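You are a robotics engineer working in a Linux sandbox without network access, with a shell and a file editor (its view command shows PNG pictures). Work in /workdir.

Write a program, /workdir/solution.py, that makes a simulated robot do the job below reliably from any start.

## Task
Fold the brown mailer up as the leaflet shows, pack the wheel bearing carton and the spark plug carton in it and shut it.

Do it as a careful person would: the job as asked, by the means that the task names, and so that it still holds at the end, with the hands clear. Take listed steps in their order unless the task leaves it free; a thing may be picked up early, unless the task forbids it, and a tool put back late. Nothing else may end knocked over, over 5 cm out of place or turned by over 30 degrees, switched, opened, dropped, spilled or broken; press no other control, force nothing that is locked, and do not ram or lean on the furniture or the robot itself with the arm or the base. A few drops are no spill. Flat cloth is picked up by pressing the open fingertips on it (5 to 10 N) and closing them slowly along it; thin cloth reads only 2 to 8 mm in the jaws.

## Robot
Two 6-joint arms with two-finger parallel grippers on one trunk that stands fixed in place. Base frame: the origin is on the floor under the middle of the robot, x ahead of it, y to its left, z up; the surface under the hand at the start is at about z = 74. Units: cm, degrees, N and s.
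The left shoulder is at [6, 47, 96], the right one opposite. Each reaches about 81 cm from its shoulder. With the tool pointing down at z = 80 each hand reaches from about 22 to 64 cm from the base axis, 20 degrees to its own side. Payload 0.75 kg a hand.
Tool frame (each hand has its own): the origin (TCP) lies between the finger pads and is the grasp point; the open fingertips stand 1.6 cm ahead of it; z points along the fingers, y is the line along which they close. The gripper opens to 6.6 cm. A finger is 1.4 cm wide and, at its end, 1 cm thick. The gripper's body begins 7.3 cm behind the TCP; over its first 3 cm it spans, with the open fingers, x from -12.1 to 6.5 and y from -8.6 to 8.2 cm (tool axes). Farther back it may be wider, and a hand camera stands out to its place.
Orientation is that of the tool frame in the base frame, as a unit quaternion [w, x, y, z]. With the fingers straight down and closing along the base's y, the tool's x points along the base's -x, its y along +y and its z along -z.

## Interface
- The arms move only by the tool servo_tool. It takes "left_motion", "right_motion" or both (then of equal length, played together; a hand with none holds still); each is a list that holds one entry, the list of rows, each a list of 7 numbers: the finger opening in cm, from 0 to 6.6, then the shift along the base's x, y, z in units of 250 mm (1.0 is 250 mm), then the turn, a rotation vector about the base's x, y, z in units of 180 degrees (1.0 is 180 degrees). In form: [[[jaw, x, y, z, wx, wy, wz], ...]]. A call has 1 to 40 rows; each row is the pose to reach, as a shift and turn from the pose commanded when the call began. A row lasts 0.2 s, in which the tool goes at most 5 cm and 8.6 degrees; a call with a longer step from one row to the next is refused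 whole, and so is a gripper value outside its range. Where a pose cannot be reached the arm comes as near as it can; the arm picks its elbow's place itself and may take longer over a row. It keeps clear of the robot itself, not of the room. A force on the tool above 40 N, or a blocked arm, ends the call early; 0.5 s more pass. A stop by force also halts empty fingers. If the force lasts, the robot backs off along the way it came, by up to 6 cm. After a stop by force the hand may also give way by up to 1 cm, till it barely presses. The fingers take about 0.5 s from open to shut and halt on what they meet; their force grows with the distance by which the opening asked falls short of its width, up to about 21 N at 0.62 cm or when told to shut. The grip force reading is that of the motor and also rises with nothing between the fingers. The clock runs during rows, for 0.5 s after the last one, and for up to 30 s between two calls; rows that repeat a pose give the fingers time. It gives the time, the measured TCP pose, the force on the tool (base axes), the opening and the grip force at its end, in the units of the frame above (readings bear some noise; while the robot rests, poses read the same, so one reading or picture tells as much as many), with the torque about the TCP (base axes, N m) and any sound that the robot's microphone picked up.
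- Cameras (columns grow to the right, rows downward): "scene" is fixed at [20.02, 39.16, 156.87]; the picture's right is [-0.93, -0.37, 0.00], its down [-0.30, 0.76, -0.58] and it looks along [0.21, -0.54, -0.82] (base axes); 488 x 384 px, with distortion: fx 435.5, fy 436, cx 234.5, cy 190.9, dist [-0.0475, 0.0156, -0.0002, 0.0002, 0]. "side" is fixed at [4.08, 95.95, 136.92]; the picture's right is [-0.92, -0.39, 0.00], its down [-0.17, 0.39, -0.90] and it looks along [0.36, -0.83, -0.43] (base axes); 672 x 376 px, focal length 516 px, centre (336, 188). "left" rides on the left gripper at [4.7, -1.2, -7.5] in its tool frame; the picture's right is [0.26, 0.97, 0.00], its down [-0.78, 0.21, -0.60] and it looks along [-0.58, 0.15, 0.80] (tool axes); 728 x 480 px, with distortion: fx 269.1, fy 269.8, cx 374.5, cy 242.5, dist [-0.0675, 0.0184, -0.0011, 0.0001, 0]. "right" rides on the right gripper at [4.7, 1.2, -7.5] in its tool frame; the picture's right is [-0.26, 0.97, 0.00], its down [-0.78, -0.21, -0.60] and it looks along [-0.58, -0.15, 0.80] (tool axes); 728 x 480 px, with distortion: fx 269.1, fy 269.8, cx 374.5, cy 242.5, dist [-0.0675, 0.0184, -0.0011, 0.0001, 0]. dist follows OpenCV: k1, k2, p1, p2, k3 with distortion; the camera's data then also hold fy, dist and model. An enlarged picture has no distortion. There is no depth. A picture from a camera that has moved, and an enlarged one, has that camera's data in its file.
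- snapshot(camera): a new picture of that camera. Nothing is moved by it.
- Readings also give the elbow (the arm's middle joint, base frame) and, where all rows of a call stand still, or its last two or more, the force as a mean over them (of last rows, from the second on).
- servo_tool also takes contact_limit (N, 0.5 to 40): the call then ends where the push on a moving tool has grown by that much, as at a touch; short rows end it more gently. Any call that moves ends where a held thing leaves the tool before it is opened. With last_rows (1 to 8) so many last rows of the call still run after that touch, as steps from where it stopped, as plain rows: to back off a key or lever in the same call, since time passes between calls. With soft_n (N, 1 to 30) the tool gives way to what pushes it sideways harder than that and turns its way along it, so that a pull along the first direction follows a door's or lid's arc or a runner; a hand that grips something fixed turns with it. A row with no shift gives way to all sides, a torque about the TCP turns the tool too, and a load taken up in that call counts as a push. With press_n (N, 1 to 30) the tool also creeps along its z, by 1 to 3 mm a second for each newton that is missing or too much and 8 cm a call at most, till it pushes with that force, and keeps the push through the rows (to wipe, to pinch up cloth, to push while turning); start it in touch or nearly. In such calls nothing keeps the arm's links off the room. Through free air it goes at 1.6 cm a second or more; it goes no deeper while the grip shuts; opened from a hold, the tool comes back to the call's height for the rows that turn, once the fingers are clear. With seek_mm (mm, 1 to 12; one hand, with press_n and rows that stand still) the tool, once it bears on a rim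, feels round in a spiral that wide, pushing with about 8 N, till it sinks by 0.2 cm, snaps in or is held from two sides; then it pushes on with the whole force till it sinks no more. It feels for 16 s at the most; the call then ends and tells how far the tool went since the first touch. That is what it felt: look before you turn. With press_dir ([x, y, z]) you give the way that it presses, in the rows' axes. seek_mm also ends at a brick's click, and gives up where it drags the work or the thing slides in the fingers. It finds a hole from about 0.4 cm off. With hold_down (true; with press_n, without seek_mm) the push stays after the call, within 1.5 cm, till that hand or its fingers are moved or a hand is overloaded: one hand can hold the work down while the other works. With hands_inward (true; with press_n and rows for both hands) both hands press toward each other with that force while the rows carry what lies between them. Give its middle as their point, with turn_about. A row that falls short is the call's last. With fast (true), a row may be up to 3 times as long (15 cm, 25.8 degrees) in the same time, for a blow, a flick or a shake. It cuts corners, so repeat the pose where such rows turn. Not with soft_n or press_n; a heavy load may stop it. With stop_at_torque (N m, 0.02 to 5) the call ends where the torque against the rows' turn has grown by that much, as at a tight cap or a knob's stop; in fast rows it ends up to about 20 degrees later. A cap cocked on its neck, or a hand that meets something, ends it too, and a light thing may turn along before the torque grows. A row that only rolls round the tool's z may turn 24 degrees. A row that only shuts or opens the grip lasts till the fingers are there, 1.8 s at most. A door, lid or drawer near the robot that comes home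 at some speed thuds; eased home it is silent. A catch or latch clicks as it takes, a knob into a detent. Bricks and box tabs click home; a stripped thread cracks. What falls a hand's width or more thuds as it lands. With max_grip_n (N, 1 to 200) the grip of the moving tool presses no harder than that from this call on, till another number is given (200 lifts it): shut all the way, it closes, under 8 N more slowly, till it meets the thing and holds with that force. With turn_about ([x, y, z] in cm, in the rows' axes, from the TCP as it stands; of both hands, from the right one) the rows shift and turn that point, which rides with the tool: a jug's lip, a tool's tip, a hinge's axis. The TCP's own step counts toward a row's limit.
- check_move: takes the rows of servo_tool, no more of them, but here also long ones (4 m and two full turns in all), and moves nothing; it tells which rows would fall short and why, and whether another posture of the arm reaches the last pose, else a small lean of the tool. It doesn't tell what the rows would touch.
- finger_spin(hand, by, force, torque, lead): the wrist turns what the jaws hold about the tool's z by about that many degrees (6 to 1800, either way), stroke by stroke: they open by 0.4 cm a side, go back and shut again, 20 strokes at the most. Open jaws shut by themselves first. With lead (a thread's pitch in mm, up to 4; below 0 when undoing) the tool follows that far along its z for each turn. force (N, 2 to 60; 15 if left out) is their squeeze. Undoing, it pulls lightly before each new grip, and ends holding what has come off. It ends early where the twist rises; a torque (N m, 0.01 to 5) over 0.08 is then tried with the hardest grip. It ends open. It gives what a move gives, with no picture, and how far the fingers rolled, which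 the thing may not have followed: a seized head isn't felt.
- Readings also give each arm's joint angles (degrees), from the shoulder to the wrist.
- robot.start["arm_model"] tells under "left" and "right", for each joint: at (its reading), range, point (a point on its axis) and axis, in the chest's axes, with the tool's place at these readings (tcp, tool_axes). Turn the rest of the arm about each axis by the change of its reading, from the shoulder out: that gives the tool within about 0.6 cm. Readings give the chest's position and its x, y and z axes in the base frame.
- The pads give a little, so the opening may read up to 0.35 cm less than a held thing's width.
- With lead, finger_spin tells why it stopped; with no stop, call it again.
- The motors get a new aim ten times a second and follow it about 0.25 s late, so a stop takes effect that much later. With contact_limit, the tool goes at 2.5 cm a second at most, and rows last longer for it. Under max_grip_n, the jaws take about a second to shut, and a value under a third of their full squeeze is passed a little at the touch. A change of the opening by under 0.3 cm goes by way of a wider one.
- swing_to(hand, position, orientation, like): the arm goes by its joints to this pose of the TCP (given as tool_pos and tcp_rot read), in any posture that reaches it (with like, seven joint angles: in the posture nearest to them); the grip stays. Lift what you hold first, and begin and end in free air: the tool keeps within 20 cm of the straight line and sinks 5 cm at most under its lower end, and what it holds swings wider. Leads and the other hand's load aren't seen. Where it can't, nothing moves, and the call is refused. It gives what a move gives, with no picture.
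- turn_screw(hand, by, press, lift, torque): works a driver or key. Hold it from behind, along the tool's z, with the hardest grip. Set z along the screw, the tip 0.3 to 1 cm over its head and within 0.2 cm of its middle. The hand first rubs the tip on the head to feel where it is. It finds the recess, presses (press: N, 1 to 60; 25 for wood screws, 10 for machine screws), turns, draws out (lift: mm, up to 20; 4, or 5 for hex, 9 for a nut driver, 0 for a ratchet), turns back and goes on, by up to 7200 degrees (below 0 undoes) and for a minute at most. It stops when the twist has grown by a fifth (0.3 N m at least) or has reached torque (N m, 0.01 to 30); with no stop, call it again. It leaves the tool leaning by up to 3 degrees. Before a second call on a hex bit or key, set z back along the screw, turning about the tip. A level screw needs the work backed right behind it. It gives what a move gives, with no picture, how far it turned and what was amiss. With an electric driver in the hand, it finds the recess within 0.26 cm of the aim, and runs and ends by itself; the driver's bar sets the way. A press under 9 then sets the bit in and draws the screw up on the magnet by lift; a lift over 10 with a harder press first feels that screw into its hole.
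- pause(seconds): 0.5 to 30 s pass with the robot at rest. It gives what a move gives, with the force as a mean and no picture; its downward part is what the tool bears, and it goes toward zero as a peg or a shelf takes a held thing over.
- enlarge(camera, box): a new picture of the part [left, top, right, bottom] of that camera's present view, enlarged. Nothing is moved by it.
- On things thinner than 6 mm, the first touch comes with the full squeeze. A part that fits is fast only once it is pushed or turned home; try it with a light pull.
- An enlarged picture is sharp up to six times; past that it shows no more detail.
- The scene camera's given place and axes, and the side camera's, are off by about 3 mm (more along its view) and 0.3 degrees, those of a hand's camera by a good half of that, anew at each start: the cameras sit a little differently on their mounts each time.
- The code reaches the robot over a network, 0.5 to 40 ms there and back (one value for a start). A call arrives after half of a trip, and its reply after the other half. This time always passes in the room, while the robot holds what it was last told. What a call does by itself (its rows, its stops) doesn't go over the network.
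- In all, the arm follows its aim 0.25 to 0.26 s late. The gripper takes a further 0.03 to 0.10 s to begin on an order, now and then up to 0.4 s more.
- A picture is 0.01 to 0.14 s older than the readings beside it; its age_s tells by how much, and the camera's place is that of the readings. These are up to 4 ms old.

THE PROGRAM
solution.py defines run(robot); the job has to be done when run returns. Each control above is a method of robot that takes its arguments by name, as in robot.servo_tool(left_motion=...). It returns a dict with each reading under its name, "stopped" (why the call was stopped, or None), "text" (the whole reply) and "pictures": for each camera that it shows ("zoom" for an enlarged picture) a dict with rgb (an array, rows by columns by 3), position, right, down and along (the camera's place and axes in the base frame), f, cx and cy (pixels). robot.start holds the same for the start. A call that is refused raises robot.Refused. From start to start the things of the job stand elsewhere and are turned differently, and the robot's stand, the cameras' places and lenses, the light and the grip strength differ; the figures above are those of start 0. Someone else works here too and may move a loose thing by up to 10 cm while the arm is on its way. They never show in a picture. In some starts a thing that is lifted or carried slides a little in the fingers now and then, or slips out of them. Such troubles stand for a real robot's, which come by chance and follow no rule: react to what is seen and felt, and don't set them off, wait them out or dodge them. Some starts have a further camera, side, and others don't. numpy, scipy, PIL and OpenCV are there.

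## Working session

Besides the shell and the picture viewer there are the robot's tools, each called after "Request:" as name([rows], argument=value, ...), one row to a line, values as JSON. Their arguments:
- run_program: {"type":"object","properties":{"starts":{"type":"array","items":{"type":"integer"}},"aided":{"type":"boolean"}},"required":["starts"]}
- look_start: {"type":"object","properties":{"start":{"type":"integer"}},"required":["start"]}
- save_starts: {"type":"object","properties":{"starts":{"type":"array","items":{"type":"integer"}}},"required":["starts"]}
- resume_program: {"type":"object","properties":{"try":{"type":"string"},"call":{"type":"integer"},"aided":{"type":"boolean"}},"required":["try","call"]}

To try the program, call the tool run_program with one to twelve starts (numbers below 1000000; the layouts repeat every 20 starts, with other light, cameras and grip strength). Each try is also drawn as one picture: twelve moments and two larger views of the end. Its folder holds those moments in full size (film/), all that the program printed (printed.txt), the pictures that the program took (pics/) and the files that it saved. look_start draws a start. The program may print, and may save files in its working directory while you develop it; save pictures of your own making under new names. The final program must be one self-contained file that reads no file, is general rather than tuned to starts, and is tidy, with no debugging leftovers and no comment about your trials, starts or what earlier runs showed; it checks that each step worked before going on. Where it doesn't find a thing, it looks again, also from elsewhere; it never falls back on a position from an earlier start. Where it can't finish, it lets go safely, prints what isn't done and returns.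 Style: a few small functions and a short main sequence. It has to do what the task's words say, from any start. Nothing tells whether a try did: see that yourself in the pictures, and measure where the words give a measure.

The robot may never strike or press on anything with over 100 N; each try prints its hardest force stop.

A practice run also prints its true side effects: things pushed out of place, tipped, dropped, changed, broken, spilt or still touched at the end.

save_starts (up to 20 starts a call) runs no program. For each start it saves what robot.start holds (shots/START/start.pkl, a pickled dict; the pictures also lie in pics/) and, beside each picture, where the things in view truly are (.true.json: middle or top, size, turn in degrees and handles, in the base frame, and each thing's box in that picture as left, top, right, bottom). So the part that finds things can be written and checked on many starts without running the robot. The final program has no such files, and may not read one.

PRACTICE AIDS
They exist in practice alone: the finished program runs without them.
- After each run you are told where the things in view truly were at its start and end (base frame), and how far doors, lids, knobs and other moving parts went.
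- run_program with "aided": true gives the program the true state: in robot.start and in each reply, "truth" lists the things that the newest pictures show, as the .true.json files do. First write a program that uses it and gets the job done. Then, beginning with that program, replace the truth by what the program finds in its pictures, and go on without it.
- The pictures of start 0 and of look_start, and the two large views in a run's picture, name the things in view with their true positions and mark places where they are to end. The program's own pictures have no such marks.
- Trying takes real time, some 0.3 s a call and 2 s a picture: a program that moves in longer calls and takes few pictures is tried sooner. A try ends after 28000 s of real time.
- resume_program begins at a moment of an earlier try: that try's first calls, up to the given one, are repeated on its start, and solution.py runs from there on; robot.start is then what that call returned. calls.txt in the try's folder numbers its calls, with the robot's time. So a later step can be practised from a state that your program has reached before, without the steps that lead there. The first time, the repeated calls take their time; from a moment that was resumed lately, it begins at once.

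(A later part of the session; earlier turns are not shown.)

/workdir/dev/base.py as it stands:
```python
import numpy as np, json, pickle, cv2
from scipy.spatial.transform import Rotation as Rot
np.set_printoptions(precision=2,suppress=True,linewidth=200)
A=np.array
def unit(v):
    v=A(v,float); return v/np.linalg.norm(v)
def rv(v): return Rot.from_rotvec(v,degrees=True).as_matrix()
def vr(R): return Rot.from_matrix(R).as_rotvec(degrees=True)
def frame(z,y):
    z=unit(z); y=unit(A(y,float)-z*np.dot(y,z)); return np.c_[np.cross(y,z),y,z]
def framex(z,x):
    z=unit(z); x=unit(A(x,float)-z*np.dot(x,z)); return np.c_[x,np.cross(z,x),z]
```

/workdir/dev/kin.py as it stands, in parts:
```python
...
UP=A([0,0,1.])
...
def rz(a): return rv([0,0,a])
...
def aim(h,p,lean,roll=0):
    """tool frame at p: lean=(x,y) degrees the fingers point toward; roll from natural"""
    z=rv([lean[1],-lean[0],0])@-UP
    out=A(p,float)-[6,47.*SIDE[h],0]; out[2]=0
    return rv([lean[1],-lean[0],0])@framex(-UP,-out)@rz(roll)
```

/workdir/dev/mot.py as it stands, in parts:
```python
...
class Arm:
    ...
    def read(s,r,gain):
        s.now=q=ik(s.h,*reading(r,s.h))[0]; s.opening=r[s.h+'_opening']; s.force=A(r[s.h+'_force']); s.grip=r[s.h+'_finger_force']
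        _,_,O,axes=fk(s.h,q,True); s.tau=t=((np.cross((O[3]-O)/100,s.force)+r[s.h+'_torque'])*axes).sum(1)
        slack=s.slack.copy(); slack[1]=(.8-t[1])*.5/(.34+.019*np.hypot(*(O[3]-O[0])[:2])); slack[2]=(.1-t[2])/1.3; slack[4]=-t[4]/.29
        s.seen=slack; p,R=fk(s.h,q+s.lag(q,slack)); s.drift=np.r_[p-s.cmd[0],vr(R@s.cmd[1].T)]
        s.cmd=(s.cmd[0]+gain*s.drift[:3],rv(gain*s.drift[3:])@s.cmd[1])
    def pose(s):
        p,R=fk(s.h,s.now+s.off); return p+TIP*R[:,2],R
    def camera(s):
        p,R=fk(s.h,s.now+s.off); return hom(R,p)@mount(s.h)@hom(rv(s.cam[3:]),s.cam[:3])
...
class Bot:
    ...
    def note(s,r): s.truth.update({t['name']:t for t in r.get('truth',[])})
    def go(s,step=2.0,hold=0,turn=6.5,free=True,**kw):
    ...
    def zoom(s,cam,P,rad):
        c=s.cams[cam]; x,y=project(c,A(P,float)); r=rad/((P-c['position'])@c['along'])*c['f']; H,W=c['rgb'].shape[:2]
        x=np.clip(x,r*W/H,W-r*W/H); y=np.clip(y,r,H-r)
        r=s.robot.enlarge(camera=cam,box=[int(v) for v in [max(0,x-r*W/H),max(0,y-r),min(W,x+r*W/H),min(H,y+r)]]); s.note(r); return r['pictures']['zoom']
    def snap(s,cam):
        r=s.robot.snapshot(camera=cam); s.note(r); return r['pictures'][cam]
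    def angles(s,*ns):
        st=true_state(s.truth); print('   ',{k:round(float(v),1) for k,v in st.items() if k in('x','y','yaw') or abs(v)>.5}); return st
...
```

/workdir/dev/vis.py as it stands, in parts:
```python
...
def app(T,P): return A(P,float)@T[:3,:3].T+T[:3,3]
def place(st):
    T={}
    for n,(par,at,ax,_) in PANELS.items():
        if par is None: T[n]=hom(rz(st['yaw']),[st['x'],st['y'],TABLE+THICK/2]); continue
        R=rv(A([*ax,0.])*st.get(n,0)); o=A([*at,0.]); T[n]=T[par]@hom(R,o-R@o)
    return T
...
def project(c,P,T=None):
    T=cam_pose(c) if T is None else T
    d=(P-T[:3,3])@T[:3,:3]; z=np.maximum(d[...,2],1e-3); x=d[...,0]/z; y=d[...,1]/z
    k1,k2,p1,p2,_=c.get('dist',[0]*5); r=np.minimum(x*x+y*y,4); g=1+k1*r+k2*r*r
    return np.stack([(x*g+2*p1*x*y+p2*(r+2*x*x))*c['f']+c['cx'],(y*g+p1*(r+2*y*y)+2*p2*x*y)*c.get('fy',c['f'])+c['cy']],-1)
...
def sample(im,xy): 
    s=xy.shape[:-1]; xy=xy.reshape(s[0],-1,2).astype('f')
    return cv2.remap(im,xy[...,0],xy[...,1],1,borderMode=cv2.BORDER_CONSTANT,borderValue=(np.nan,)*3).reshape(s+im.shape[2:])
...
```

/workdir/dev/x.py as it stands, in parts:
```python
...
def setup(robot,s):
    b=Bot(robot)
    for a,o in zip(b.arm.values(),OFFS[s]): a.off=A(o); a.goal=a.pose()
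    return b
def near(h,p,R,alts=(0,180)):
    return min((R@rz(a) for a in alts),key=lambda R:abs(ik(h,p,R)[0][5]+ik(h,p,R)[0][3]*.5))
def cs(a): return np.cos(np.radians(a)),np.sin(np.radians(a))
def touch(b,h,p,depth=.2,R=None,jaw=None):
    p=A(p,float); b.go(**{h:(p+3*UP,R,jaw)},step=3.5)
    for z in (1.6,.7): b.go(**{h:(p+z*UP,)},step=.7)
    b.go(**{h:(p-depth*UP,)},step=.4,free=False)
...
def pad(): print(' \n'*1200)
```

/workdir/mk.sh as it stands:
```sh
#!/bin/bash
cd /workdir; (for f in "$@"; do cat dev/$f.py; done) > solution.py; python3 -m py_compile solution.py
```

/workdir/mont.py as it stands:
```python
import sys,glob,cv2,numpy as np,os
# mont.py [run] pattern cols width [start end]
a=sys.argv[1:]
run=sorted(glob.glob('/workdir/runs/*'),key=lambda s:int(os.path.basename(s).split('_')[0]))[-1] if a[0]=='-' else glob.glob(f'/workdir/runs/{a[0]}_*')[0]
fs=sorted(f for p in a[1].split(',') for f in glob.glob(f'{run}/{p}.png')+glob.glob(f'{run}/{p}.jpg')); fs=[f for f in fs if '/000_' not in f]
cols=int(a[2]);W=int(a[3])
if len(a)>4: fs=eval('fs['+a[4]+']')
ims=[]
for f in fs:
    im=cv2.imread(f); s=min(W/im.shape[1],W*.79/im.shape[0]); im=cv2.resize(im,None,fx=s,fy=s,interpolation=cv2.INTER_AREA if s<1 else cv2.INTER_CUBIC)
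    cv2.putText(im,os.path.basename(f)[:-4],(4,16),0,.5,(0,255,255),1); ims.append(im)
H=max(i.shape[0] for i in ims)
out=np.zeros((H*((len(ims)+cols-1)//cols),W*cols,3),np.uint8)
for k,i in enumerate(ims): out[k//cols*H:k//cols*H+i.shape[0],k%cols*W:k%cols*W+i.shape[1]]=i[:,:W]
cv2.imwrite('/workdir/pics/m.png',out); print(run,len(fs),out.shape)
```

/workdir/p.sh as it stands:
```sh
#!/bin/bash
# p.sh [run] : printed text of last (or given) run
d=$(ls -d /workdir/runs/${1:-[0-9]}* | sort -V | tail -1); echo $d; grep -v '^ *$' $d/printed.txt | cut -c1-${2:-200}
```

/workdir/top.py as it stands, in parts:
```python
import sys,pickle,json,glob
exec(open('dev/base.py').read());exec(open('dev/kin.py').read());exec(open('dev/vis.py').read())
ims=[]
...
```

```bash
cd /workdir && ./p.sh; python3 mont.py - 'pics/*' 5 320
```

```text
/workdir/runs/017_start18
 t0    {'x': 33.3, 'y': -0.6, 'yaw': -93.7}
 t7    {'x': 33.4, 'y': -0.8, 'yaw': -93.8}
== 0.4
 t7    {'x': 33.4, 'y': -0.8, 'yaw': -93.8}
  down t13 [20.88  2.33 -0.05] [20.62  0.02] 6.59 0.0 0.1 0.0 0.0 y-0.96
  push t14 [20.69  2.11 -0.08] [20.62  0.  ] 4.78 2.8 0.0 0.0 0.0 y-0.85
  5 t18 [18.85  1.92  5.09] [20.61  0.41] 4.72 0.1 0.7 1.3 1.3 y-0.87
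 t19    {'x': 33.7, 'y': -0.9, 'yaw': -93.0, 'innerR': 1.3, 'topR': 1.3, 'outerR': 0.7}
== 0.4
 t19    {'x': 33.7, 'y': -0.9, 'yaw': -93.0, 'innerR': 1.3, 'topR': 1.3, 'outerR': 0.7}
  down t24 [20.99  2.48 -0.06] [20.61  0.41] 6.59 0.0 0.7 1.3 1.3 y-0.95
  push t25 [20.88  2.53 -0.09] [20.62  0.14] 4.81 4.1 0.0 0.6 0.8 y-0.95
  5 t29 [18.93  2.55  5.12] [18.79  5.3 ] 4.72 0.9 10.2 20.3 14.6 y-0.95
  6 t31 [18.31  2.47  6.1 ] [18.18  6.28] 4.72 1.0 15.4 21.7 14.3 y-0.95
  7 t32 [17.57  2.46  7.06] [17.41  7.27] 4.7 0.4 21.0 23.8 13.4 y-0.95
  8 t33 [16.7   2.39  8.04] [16.55  8.25] 4.7 0.4 28.1 23.6 12.4 y-0.95
  (14, 8) t35 [13.95  2.24  7.85] [20.47  1.79] 6.6 0.0 5.5 6.7 -0.8 y-0.96
  (12, 7.5) t37 [12.13  2.42  7.44] [20.47  1.79] 6.6 0.2 5.5 6.7 -0.8 y-0.96
  (10.5, 6) t38 [10.44  2.42  6.03] [20.47  1.79] 6.6 0.1 5.5 6.7 -0.8 y-0.97
  (9.5, 4.5) t40 [9.48 2.98 5.3 ] [20.47  1.79] 6.6 0.1 5.5 6.7 -0.8 y-0.97
  (8.7, 4.5) t41 [9.16 3.12 5.27] [20.43  2.03] 6.6 0.0 6.6 6.8 -0.8 y-0.86
 t41    {'x': 34.0, 'y': -0.9, 'yaw': -93.0, 'innerR': -0.8, 'topR': 6.8, 'outerR': 6.6}
  (10, 4.5) t42 [9.29 2.97 5.33] [20.42  2.07] 6.6 0.0 6.8 6.8 -0.8 y-0.81
  (12, 4) t44 [10.93  2.27  4.77] [20.42  2.07] 6.6 0.1 6.8 6.8 -0.8 y-0.81
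  (14, 3) t45 [13.36  2.37  3.41] [20.42  2.07] 6.6 0.0 6.8 6.8 -0.8 y-0.83
  (17, 2) t47 [16.66  2.36  2.24] [20.42  2.07] 6.6 0.1 6.8 6.8 -0.8 y-0.83
  (22, 2) t49 [21.87  2.51  2.19] [20.43  2.05] 6.6 0.1 6.7 6.8 -0.8 y-0.85
 t51    {'x': 34.1, 'y': -0.8, 'yaw': -93.0, 'innerR': -0.8, 'topR': 6.8, 'outerR': 6.7}
held 90 t56    {'x': 34.4, 'y': 1.4, 'yaw': -93.5, 'innerR': 14.4, 'topR': 107.1, 'outerR': 33.3, 'fearR': 0.7}
free t60    {'x': 34.4, 'y': 1.4, 'yaw': -93.5, 'innerR': 6.3, 'topR': 63.3, 'outerR': 7.9, 'fearR': 0.7}
held 90 t65    {'x': 34.4, 'y': 1.3, 'yaw': -93.4, 'innerR': 11.9, 'topR': 125.6, 'outerR': 21.4, 'fearR': 0.6}
free t90    {'x': 34.4, 'y': 1.3, 'yaw': -93.5, 'innerR': 6.4, 'topR': 70.0, 'outerR': 7.4, 'fearR': 0.6}
held 110 t95    {'x': 34.4, 'y': 1.3, 'yaw': -93.4, 'innerR': 12.3, 'topR': 130.8, 'outerR': 20.9, 'fearR': 0.6}
free t99    {'x': 34.4, 'y': 1.3, 'yaw': -93.5, 'innerR': 0.7, 'topR': 8.6, 'fearR': 0.6}
held 130 t104    {'x': 34.4, 'y': 1.3, 'yaw': -93.4, 'innerR': 5.3, 'topR': 61.1, 'outerR': 9.6, 'fearR': 0.6}
free t109    {'x': 34.4, 'y': 1.3, 'yaw': -93.4, 'innerR': 0.7, 'topR': 9.5, 'fearR': 0.6}
held 150 t115    {'x': 34.4, 'y': 1.3, 'yaw': -93.4, 'innerR': 5.3, 'topR': 58.9, 'outerR': 9.1, 'fearR': 0.6}
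free t121    {'x': 34.4, 'y': 1.3, 'yaw': -93.4, 'innerR': 0.8, 'topR': 8.1, 'fearR': 0.6}
held 170 t127    {'x': 34.4, 'y': 1.3, 'yaw': -93.4, 'innerR': 5.3, 'topR': 55.3, 'outerR': 7.2, 'fearR': 0.6}
free t133    {'x': 34.4, 'y': 1.3, 'yaw': -93.4, 'innerR': 0.7, 'topR': 8.3, 'fearR': 0.6}
 t133    {'x': 34.4, 'y': 1.3, 'yaw': -93.3, 'innerR': 0.9, 'topR': 8.6, 'fearR': 0.6}
/workdir/runs/017_start18 18 (1008, 1600, 3)
```

View /workdir/pics/m.png

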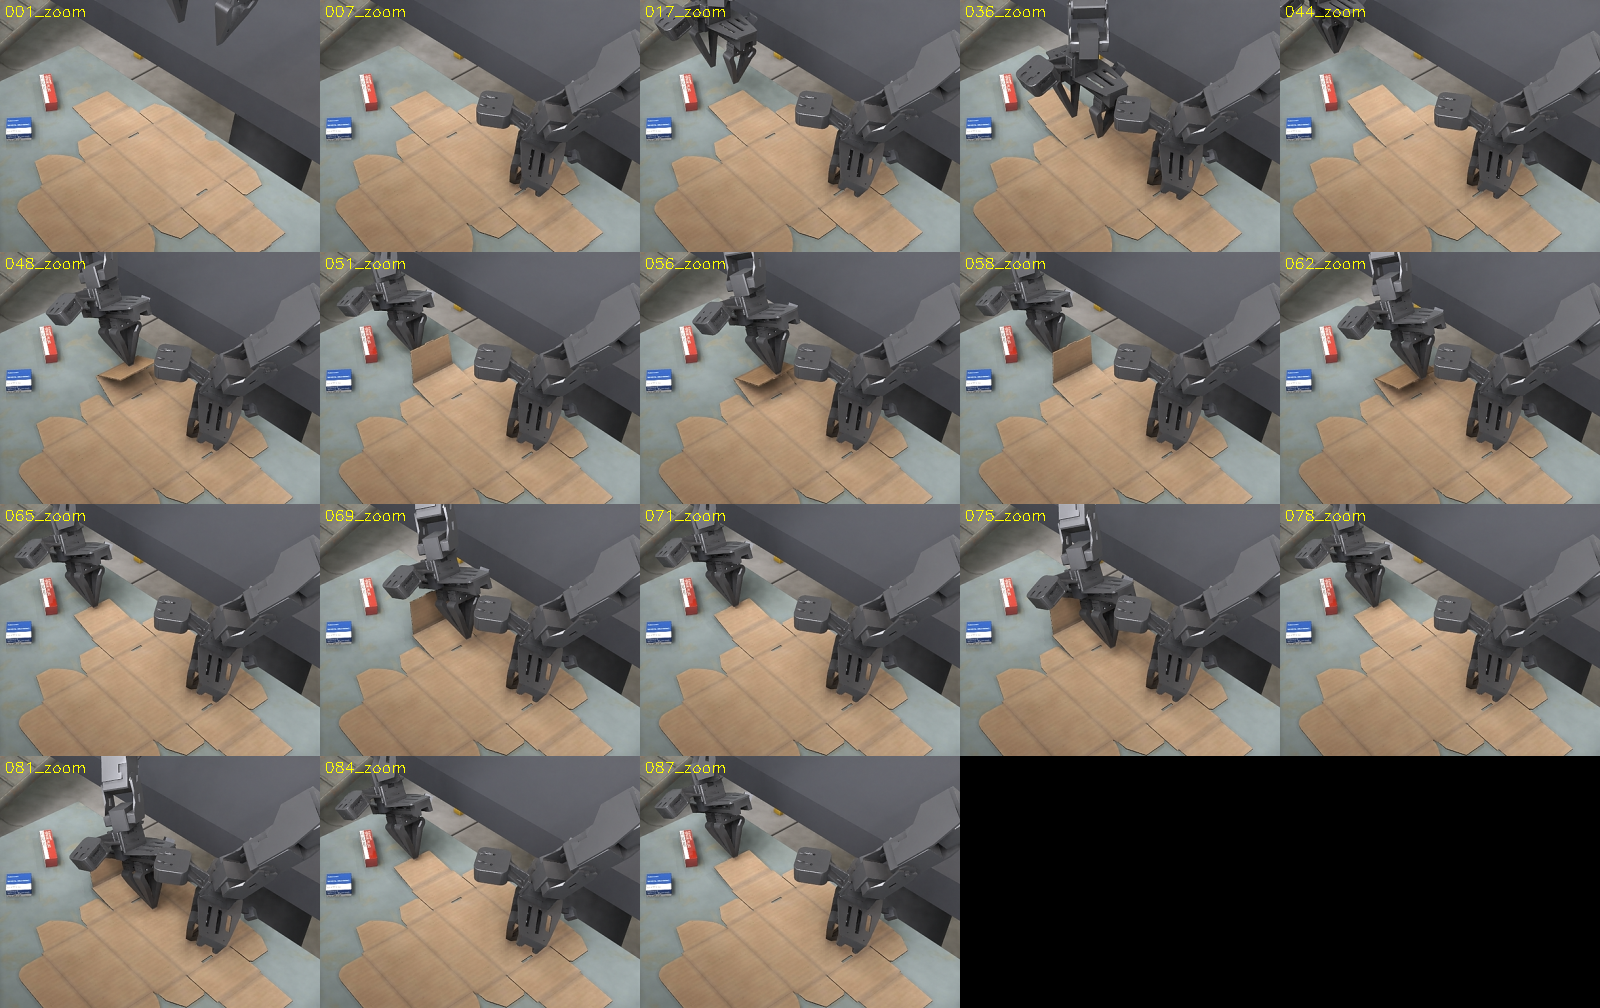

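```bash
cd /workdir && cat > dev/e8.py <<'E'
def run(robot):
    b=setup(robot,18); a=b.arm['right']
    def state(z=True,tag=''):
        global W,D,st
        if z: b.zoom('scene',A([30,-6,77.]),13)
        print(tag,'t%.0f'%b.r['t'],end=''); st=b.angles(); M=place(st)['base']; W=lambda u,v,z:app(M,[u,v,z-THICK/2]); D=lambda *d:M[:3,:3]@d
    state()
    p=W(-10,-2,3); touch(b,'left',W(-10,-2,.16),.5,aim('left',p,(5,-20)),0)
    state()
    for name,v0,tests in (('bearR',7,((60,0),(90,0),(90,0),(90,25),(120,0),(150,0),(170,0),(170,25))),('fearR',-7,((170,0),(170,0),(170,0)))):
        jaw=6.6; H=8.34; L=4.13
        def at(t,r,tilt,j,dz=0):
            c,s=cs(tilt); R=near('right',W(12,v0,3),frame(D(-s,0,-c),D(1,0,0))); y=R[:,1]*np.sign(R[:,1]@D(1,0,0)); c,s=cs(t)
            return W(H+r*c+.08*s,v0,r*s+dz)-y*j/2,R,j
        for pre in (.35,.35,.45,.5):
            print('==',pre); state(False); j=5.1-pre
            p,R,_=at(0,L+.4,3,jaw); touch(b,'right',p,.1,R,jaw)
            b.go(right=at(0,L-pre,3,j,-.1),free=False)
            b.go(right=[at(t,L-pre-t*.005,3+t*.4,j) for t in (7,15,25,35,45)],step=.5,free=False); state(False)
            if st[name]>30: break
            b.go(right=[at(45,L+2,3,j),at(30,L+3,3,jaw)])
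        else: continue
        now=45
        for ang,wait in tests:
            b.go(right=[at(t,np.interp(t,(45,70),(L-.6,2.8)),np.interp(t,(45,90),(21,3)),j) for t in [*np.arange(now,ang,10),ang]],step=.7)
            if wait: b.note(robot.pause(seconds=wait))
            state(ang>100,tag=f'held {ang}')
            b.go(right=[at(t,2.8,np.interp(t,(45,90),(21,3)),j) for t in [*np.arange(ang,30,-15),30]],step=1); state(False,tag='free'); now=45
        b.note(robot.pause(seconds=28)); state()
        b.go(right=[at(20,L+2,3,j),at(45,L+6,3,j)])
    pad()
E
./mk.sh base kin vis mot x e8
```

```text
(no output)
```

Request:
run_program(starts=[18], aided=true)

```text
start 18: the program ran to its end; ended at 215 s after 69 calls; force stops 0; side effects: mailer left side is still touched; picture: runs/018_start18/film.png
truly, at the start (base frame, cm): brown mailer middle [33.3, -0.6, 74.1], turned -94.0 degrees; wheel bearing carton middle [47.2, -22.3, 74.8], turned 144.0 degrees; brown mailer inside top [33.7, -0.6, 74.2], turned -94.0 degrees; spark plug carton middle [37.2, -27.0, 75.0], turned 60.0 degrees; brown mailer back wall middle [40.8, -1.1, 74.1], turned to -0.0 degrees (shut 90.0, open 0.0); brown mailer left outer wall middle [34.0, 10.9, 74.1], turned to -0.0 degrees (shut 90.0, open 0.0); brown mailer left back ear middle [41.3, 9.2, 74.1], turned to 0.0 degrees (shut 90.0, open 0.0); brown mailer right inner wall middle [32.1, -18.4, 74.1], turned to -0.0 degrees (shut 90.0, open 0.0); brown mailer front wall middle [25.8, -0.1, 74.1], turned to 0.0 degrees (shut 90.0, open 0.0); brown mailer left wall top middle [34.2, 14.1, 74.1], turned to -0.0 degrees (shut 90.0, open 0.0); brown mailer left front ear middle [26.6, 10.2, 74.1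], turned to -0.0 degrees (shut 90.0, open 0.0); brown mailer right wall top middle [32.3, -15.3, 74.1], turned to -0.0 degrees (shut 90.0, open 0.0); brown mailer right lid wing middle [47.6, -11.5, 74.1], turned to 0.0 degrees (shut 90.0, open 0.0); brown mailer left inner wall middle [34.4, 17.2, 74.1], turned to -0.0 degrees (shut 90.0, open 0.0); brown mailer lid middle [48.2, -1.6, 74.1], turned to -0.0 degrees (shut 90.0, open 0.0); brown mailer right back ear middle [39.9, -11.4, 74.1], turned to 0.0 degrees (shut 90.0, open 0.0)
truly, at the end (base frame, cm): brown mailer middle [34.1, -0.9, 74.1], turned -93.0 degrees; wheel bearing carton middle [47.2, -22.3, 74.8], turned 144.0 degrees; brown mailer inside top [34.5, -0.9, 74.2], turned -93.0 degrees; spark plug carton middle [37.2, -27.0, 75.0], turned 60.0 degrees; brown mailer left outer wall middle [34.7, 10.6, 74.1], turned to 0.0 degrees (shut 90.0, open 0.0); brown mailer left front ear middle [27.3, 9.7, 74.1], turned to 1.2 degrees (shut 90.0, open 0.0); brown mailer left wall top middle [34.9, 13.8, 74.1], turned to 1.2 degrees (shut 90.0, open 0.0); brown mailer left inner wall middle [35.0, 16.9, 74.2], turned to -0.0 degrees (shut 90.0, open 0.0); brown mailer right front ear middle [26.4, -9.4, 76.0], turned to 76.6 degrees (shut 90.0, open 0.0); brown mailer left back ear middle [42.0, 9.0, 74.1], turned to 1.2 degrees (shut 90.0, open 0.0); brown mailer front wall middle [26.6, -0.6, 74.1], turned to 0.0 degrees (shut 90.0, open 0.0); brown mailer right outer wall middle [33.6, -12.5, 74.1], turned to -0.0 degrees (shut 90.0, open 0.0); brown mailer right wall top middle [33.4, -15.6, 74.1], turned to 0.0 degrees (shut 90.0, open 0.0); brown mailer right inner wall middle [33.3, -18.7, 74.1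], turned to -0.0 degrees (shut 90.0, open 0.0); brown mailer back wall middle [41.7, -1.3, 74.1], turned to -0.0 degrees (shut 90.0, open 0.0); brown mailer right back ear middle [41.1, -9.8, 76.1], turned to 83.9 degrees (shut 90.0, open 0.0)
truly, parts that move: brown mailer back wall turns from 90 (shut) to 0 (open) degrees: -0 at the start, -0 to -0 on the way, -0 at the end; brown mailer left outer wall turns from 90 (shut) to 0 (open) degrees: -0 at the start, -0 to 0.1 on the way, 0 at the end; brown mailer left back ear turns from 90 (shut) to 0 (open) degrees: 0 at the start, 0 to 1.4 on the way, 1.2 at the end; brown mailer right inner wall turns from 90 (shut) to 0 (open) degrees: -0 at the start, -0 to -0 on the way, -0 at the end; brown mailer front wall turns from 90 (shut) to 0 (open) degrees: 0 at the start, 0 to 0.1 on the way, 0 at the end; brown mailer left wall top turns from 90 (shut) to 0 (open) degrees: -0 at the start, -0 to 1.2 on the way, 1.2 at the end; brown mailer left front ear turns from 90 (shut) to 0 (open) degrees: -0 at the start, -0 to 1.4 on the way, 1.2 at the end; brown mailer right wall top turns from 90 (shut) to 0 (open) degrees: -0 at the start, -0 to -0 on the way, 0 at the end
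1, 'y': -0.9, 'yaw': -92.8, 'bearL': 1.2, 'topL': 1.2, 'fearL': 1.2, 'bearR': 83.8, 'fearR': 96.6}
```

```bash
cd /workdir && ./p.sh; python3 mont.py - 'pics/*' 5 320
```

```text
/workdir/runs/018_start18
 t0    {'x': 33.3, 'y': -0.6, 'yaw': -93.7}
 t7    {'x': 33.5, 'y': -0.8, 'yaw': -93.8}
== 0.35
 t7    {'x': 33.5, 'y': -0.8, 'yaw': -93.8}
 t17    {'x': 33.9, 'y': -1.0, 'yaw': -92.7, 'bearR': 1.3}
== 0.35
 t19    {'x': 33.9, 'y': -1.0, 'yaw': -92.7, 'bearR': 1.3}
 t27    {'x': 34.1, 'y': -0.9, 'yaw': -91.7, 'bearL': 1.2, 'fearL': 1.2, 'bearR': 45.3}
held 60 t29    {'x': 34.2, 'y': -0.9, 'yaw': -91.5, 'bearL': 1.2, 'fearL': 1.2, 'bearR': 59.0}
free t30    {'x': 34.2, 'y': -0.9, 'yaw': -91.5, 'bearL': 1.2, 'fearL': 1.2, 'bearR': 38.5}
held 90 t32    {'x': 34.2, 'y': -1.0, 'yaw': -91.5, 'bearL': 1.3, 'fearL': 1.4, 'bearR': 85.3}
free t34    {'x': 34.2, 'y': -1.0, 'yaw': -91.4, 'bearL': 1.4, 'fearL': 1.4, 'bearR': 44.3}
held 90 t36    {'x': 34.2, 'y': -1.0, 'yaw': -91.4, 'bearL': 1.4, 'fearL': 1.4, 'bearR': 85.6}
free t37    {'x': 34.2, 'y': -1.0, 'yaw': -91.3, 'bearL': 1.4, 'fearL': 1.4, 'bearR': 43.7}
held 90 t40    {'x': 34.3, 'y': -1.0, 'yaw': -91.2, 'bearL': 1.4, 'fearL': 1.4, 'bearR': 88.6}
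free t67    {'x': 34.3, 'y': -1.0, 'yaw': -91.2, 'bearL': 1.4, 'fearL': 1.4, 'bearR': 51.2}
held 120 t69    {'x': 34.3, 'y': -1.0, 'yaw': -91.2, 'bearL': 1.4, 'fearL': 1.4, 'bearR': 117.0}
free t71    {'x': 34.3, 'y': -1.0, 'yaw': -91.2, 'bearL': 1.4, 'fearL': 1.4, 'bearR': 58.5}
held 150 t75    {'x': 34.3, 'y': -1.0, 'yaw': -91.2, 'bearL': 1.4, 'fearL': 1.4, 'bearR': 148.8}
free t77    {'x': 34.3, 'y': -1.0, 'yaw': -91.1, 'bearL': 1.4, 'fearL': 1.4, 'bearR': 76.6}
held 170 t81    {'x': 34.3, 'y': -1.0, 'yaw': -91.1, 'bearL': 1.4, 'fearL': 1.4, 'bearR': 170.4}
free t84    {'x': 34.3, 'y': -1.0, 'yaw': -91.1, 'bearL': 1.3, 'fearL': 1.4, 'bearR': 87.9}
held 170 t88    {'x': 34.3, 'y': -1.0, 'yaw': -91.0, 'bearL': 1.3, 'fearL': 1.3, 'bearR': 172.0}
free t116    {'x': 34.3, 'y': -1.0, 'yaw': -91.0, 'bearL': 1.3, 'fearL': 1.3, 'bearR': 103.6}
 t116    {'x': 34.4, 'y': -1.0, 'yaw': -90.9, 'bearL': 1.3, 'fearL': 1.3, 'bearR': 103.6}
== 0.35
 t146    {'x': 34.4, 'y': -1.0, 'yaw': -90.9, 'bearL': 1.3, 'fearL': 1.3, 'bearR': 83.4}
 t155    {'x': 34.1, 'y': -0.9, 'yaw': -92.7, 'bearL': 1.3, 'topL': 1.2, 'fearL': 1.3, 'bearR': 83.8, 'fearR': 1.2}
== 0.35
 t157    {'x': 34.1, 'y': -0.9, 'yaw': -92.7, 'bearL': 1.2, 'topL': 1.2, 'fearL': 1.2, 'bearR': 83.8, 'fearR': 1.2}
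 t165    {'x': 34.1, 'y': -0.9, 'yaw': -92.8, 'bearL': 1.2, 'topL': 1.2, 'fearL': 1.2, 'bearR': 83.8, 'fearR': 50.7}
held 170 t169    {'x': 34.1, 'y': -0.9, 'yaw': -92.8, 'bearL': 1.2, 'topL': 1.2, 'fearL': 1.2, 'bearR': 83.8, 'fearR': 172.0}
free t172    {'x': 34.1, 'y': -0.9, 'yaw': -92.8, 'bearL': 1.2, 'topL': 1.2, 'fearL': 1.2, 'bearR': 83.8, 'fearR': 89.7}
held 170 t175    {'x': 34.1, 'y': -0.9, 'yaw': -92.8, 'bearL': 1.2, 'topL': 1.2, 'fearL': 1.2, 'bearR': 83.8, 'fearR': 170.6}
free t178    {'x': 34.1, 'y': -0.9, 'yaw': -92.8, 'bearL': 1.2, 'topL': 1.2, 'fearL': 1.2, 'bearR': 83.8, 'fearR': 93.9}
held 170 t182    {'x': 34.1, 'y': -0.9, 'yaw': -92.8, 'bearL': 1.2, 'topL': 1.2, 'fearL': 1.2, 'bearR': 83.8, 'fearR': 171.2}
free t185    {'x': 34.1, 'y': -0.9, 'yaw': -92.8, 'bearL': 1.2, 'topL': 1.2, 'fearL': 1.2, 'bearR': 83.8, 'fearR': 96.6}
 t185    {'x': 34.1, 'y': -0.9, 'yaw': -92.8, 'bearL': 1.2, 'topL': 1.2, 'fearL': 1.2, 'bearR': 83.8, 'fearR': 96.6}
/workdir/runs/018_start18 11 (756, 1600, 3)
```

```bash
cd /workdir && cat > dev/e9.py <<'E'
def run(robot):
    b=setup(robot,18); out=[]
    pl=A([34,14,93.]); Rl=framex(unit([0,-1,-.55]),-UP)
    b.go(left=(pl,Rl,6.6),step=4)
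    for yaw,jaw in ((0,0),(90,0),(90,6.6),(180,0)):
        p=A([34,-10,80.]); R=rz(yaw)@frame(-UP,[0,1,0])
        b.go(right=(p,R,jaw),step=4,hold=3)
        out.append((b.snap('left'),b.arm['left'].camera(),b.arm['right'].pose(),jaw,b.arm['right'].now+b.arm['right'].off))
    pickle.dump(out,open('g.pkl','wb')); pad()
E
./mk.sh base kin vis mot x e9
```

```text
(no output)
```

Request:
run_program(starts=[18], aided=true)

```text
start 18: the program ran to its end; ended at 16 s after 9 calls; force stops 0; side effects: none; picture: runs/019_start18/film.png
truly, at the start (base frame, cm): brown mailer middle [33.3, -0.6, 74.1], turned -94.0 degrees; wheel bearing carton middle [47.2, -22.3, 74.8], turned 144.0 degrees; brown mailer inside top [33.7, -0.6, 74.2], turned -94.0 degrees; spark plug carton middle [37.2, -27.0, 75.0], turned 60.0 degrees; brown mailer back wall middle [40.8, -1.1, 74.1], turned to -0.0 degrees (shut 90.0, open 0.0); brown mailer left outer wall middle [34.0, 10.9, 74.1], turned to -0.0 degrees (shut 90.0, open 0.0); brown mailer left back ear middle [41.3, 9.2, 74.1], turned to 0.0 degrees (shut 90.0, open 0.0); brown mailer right inner wall middle [32.1, -18.4, 74.1], turned to -0.0 degrees (shut 90.0, open 0.0); brown mailer front wall middle [25.8, -0.1, 74.1], turned to 0.0 degrees (shut 90.0, open 0.0); brown mailer left wall top middle [34.2, 14.1, 74.1], turned to -0.0 degrees (shut 90.0, open 0.0); brown mailer left front ear middle [26.6, 10.2, 74.1], turned to -0.0 degrees (shut 90.0, open 0.0); brown mailer right wall top middle [32.3, -15.3, 74.1], turned to -0.0 degrees (shut 90.0, open 0.0); brown mailer right lid wing middle [47.6, -11.5, 74.1], turned to 0.0 degrees (shut 90.0, open 0.0); brown mailer left inner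 wall middle [34.4, 17.2, 74.1], turned to -0.0 degrees (shut 90.0, open 0.0); brown mailer lid middle [48.2, -1.6, 74.1], turned to -0.0 degrees (shut 90.0, open 0.0); brown mailer right back ear middle [39.9, -11.4, 74.1], turned to 0.0 degrees (shut 90.0, open 0.0)
truly, at the end (base frame, cm): brown mailer middle [33.3, -0.6, 74.1], turned -94.0 degrees; wheel bearing carton middle [47.2, -22.3, 74.8], turned 144.0 degrees; brown mailer inside top [33.7, -0.6, 74.2], turned -94.0 degrees; spark plug carton middle [37.2, -27.0, 75.0], turned 60.0 degrees; brown mailer right outer wall middle [32.5, -12.1, 74.1], turned to -0.0 degrees (shut 90.0, open 0.0); brown mailer right wall top middle [32.3, -15.3, 74.1], turned to -0.0 degrees (shut 90.0, open 0.0); brown mailer right back ear middle [39.9, -11.4, 74.1], turned to 0.0 degrees (shut 90.0, open 0.0); brown mailer right inner wall middle [32.1, -18.4, 74.1], turned to -0.0 degrees (shut 90.0, open 0.0); brown mailer right front ear middle [25.2, -10.4, 74.1], turned to -0.0 degrees (shut 90.0, open 0.0); brown mailer back wall middle [40.8, -1.1, 74.1], turned to -0.0 degrees (shut 90.0, open 0.0); brown mailer front wall middle [25.8, -0.1, 74.1], turned to 0.0 degrees (shut 90.0, open 0.0); brown mailer right lid wing middle [47.6, -11.5, 74.1], turned to 0.0 degrees (shut 90.0, open 0.0); brown mailer lid middle [48.2, -1.6, 74.1], turned to -0.0 degrees (shut 90.0, open 0.0); brown mailer left wall top middle [34.2, 14.1, 74.1], turned to -0.0 degrees (shut 90.0, open 0.0); brown mailer left inner wall middle [34.4, 17.2, 74.1], turned to -0.0 degrees (shut 90.0, open 0.0); brown mailer left outer wall middle [34.0, 10.9, 74.1], turned to -0.0 degrees (shut 90.0, open 0.0)
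truly, parts that move: brown mailer back wall turns from 90 (shut) to 0 (open) degrees: -0 at the start, -0 to -0 on the way, -0 at the end; brown mailer left outer wall turns from 90 (shut) to 0 (open) degrees: -0 at the start, -0 to -0 on the way, -0 at the end; brown mailer left back ear turns from 90 (shut) to 0 (open) degrees: 0 at the start, 0 to 0 on the way, 0 at the end; brown mailer right inner wall turns from 90 (shut) to 0 (open) degrees: -0 at the start, -0 to -0 on the way, -0 at the end; brown mailer front wall turns from 90 (shut) to 0 (open) degrees: 0 at the start, 0 to 0 on the way, 0 at the end; brown mailer left wall top turns from 90 (shut) to 0 (open) degrees: -0 at the start, -0 to -0 on the way, -0 at the end; brown mailer left front ear turns from 90 (shut) to 0 (open) degrees: -0 at the start, -0 to -0 on the way, -0 at the end; brown mailer right wall top turns from 90 (shut) to 0 (open) degrees: -0 at the start, -0 to -0 on the way, -0 at the end
```

```bash
cd /workdir && cat > t.py <<'E'
exec(open('dev/base.py').read());exec(open('dev/kin.py').read());exec(open('dev/vis.py').read())
ims=[]
for c,T,(p,R),jaw,q in pickle.load(open('runs/019_start18/g.pkl','rb')):
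    sc=14; k=int(np.argmin(abs(R[:,:2].T@T[:3,2])))
    a,z=np.meshgrid(np.arange(-14,14,1/sc),np.arange(-26,2,1/sc)); P=p+a[...,None]*R[:,k]+z[...,None]*R[:,2]
    im=np.nan_to_num(sample(c['rgb'].astype('f'),project(c,P,T))); im=np.ascontiguousarray((255*(im/255)**.6).astype('u1')[...,::-1])
    for t in range(-12,13,2): cv2.putText(im,str(t),((t+14)*sc-5,10),0,.3,(0,255,255)); 
    for t in range(-24,1,2):
        cv2.putText(im,str(t),(0,(t+26)*sc+3),0,.3,(0,255,255))
        for s in range(-12,13,2): cv2.circle(im,((s+14)*sc,(t+26)*sc),1,(0,0,255),-1)
    cv2.putText(im,'xy'[k],(370,380),0,.7,(0,255,255)); ims.append(im); print(R.T@(T[:3,3]-p))
cv2.imwrite('pics/m.png',np.hstack(ims))
E
python3 t.py
```

```text
[  1.2   34.48 -13.37]
[-34.28   1.21 -13.21]
[-34.41   1.46 -13.03]
[ -1.18 -34.48 -13.3 ]
```

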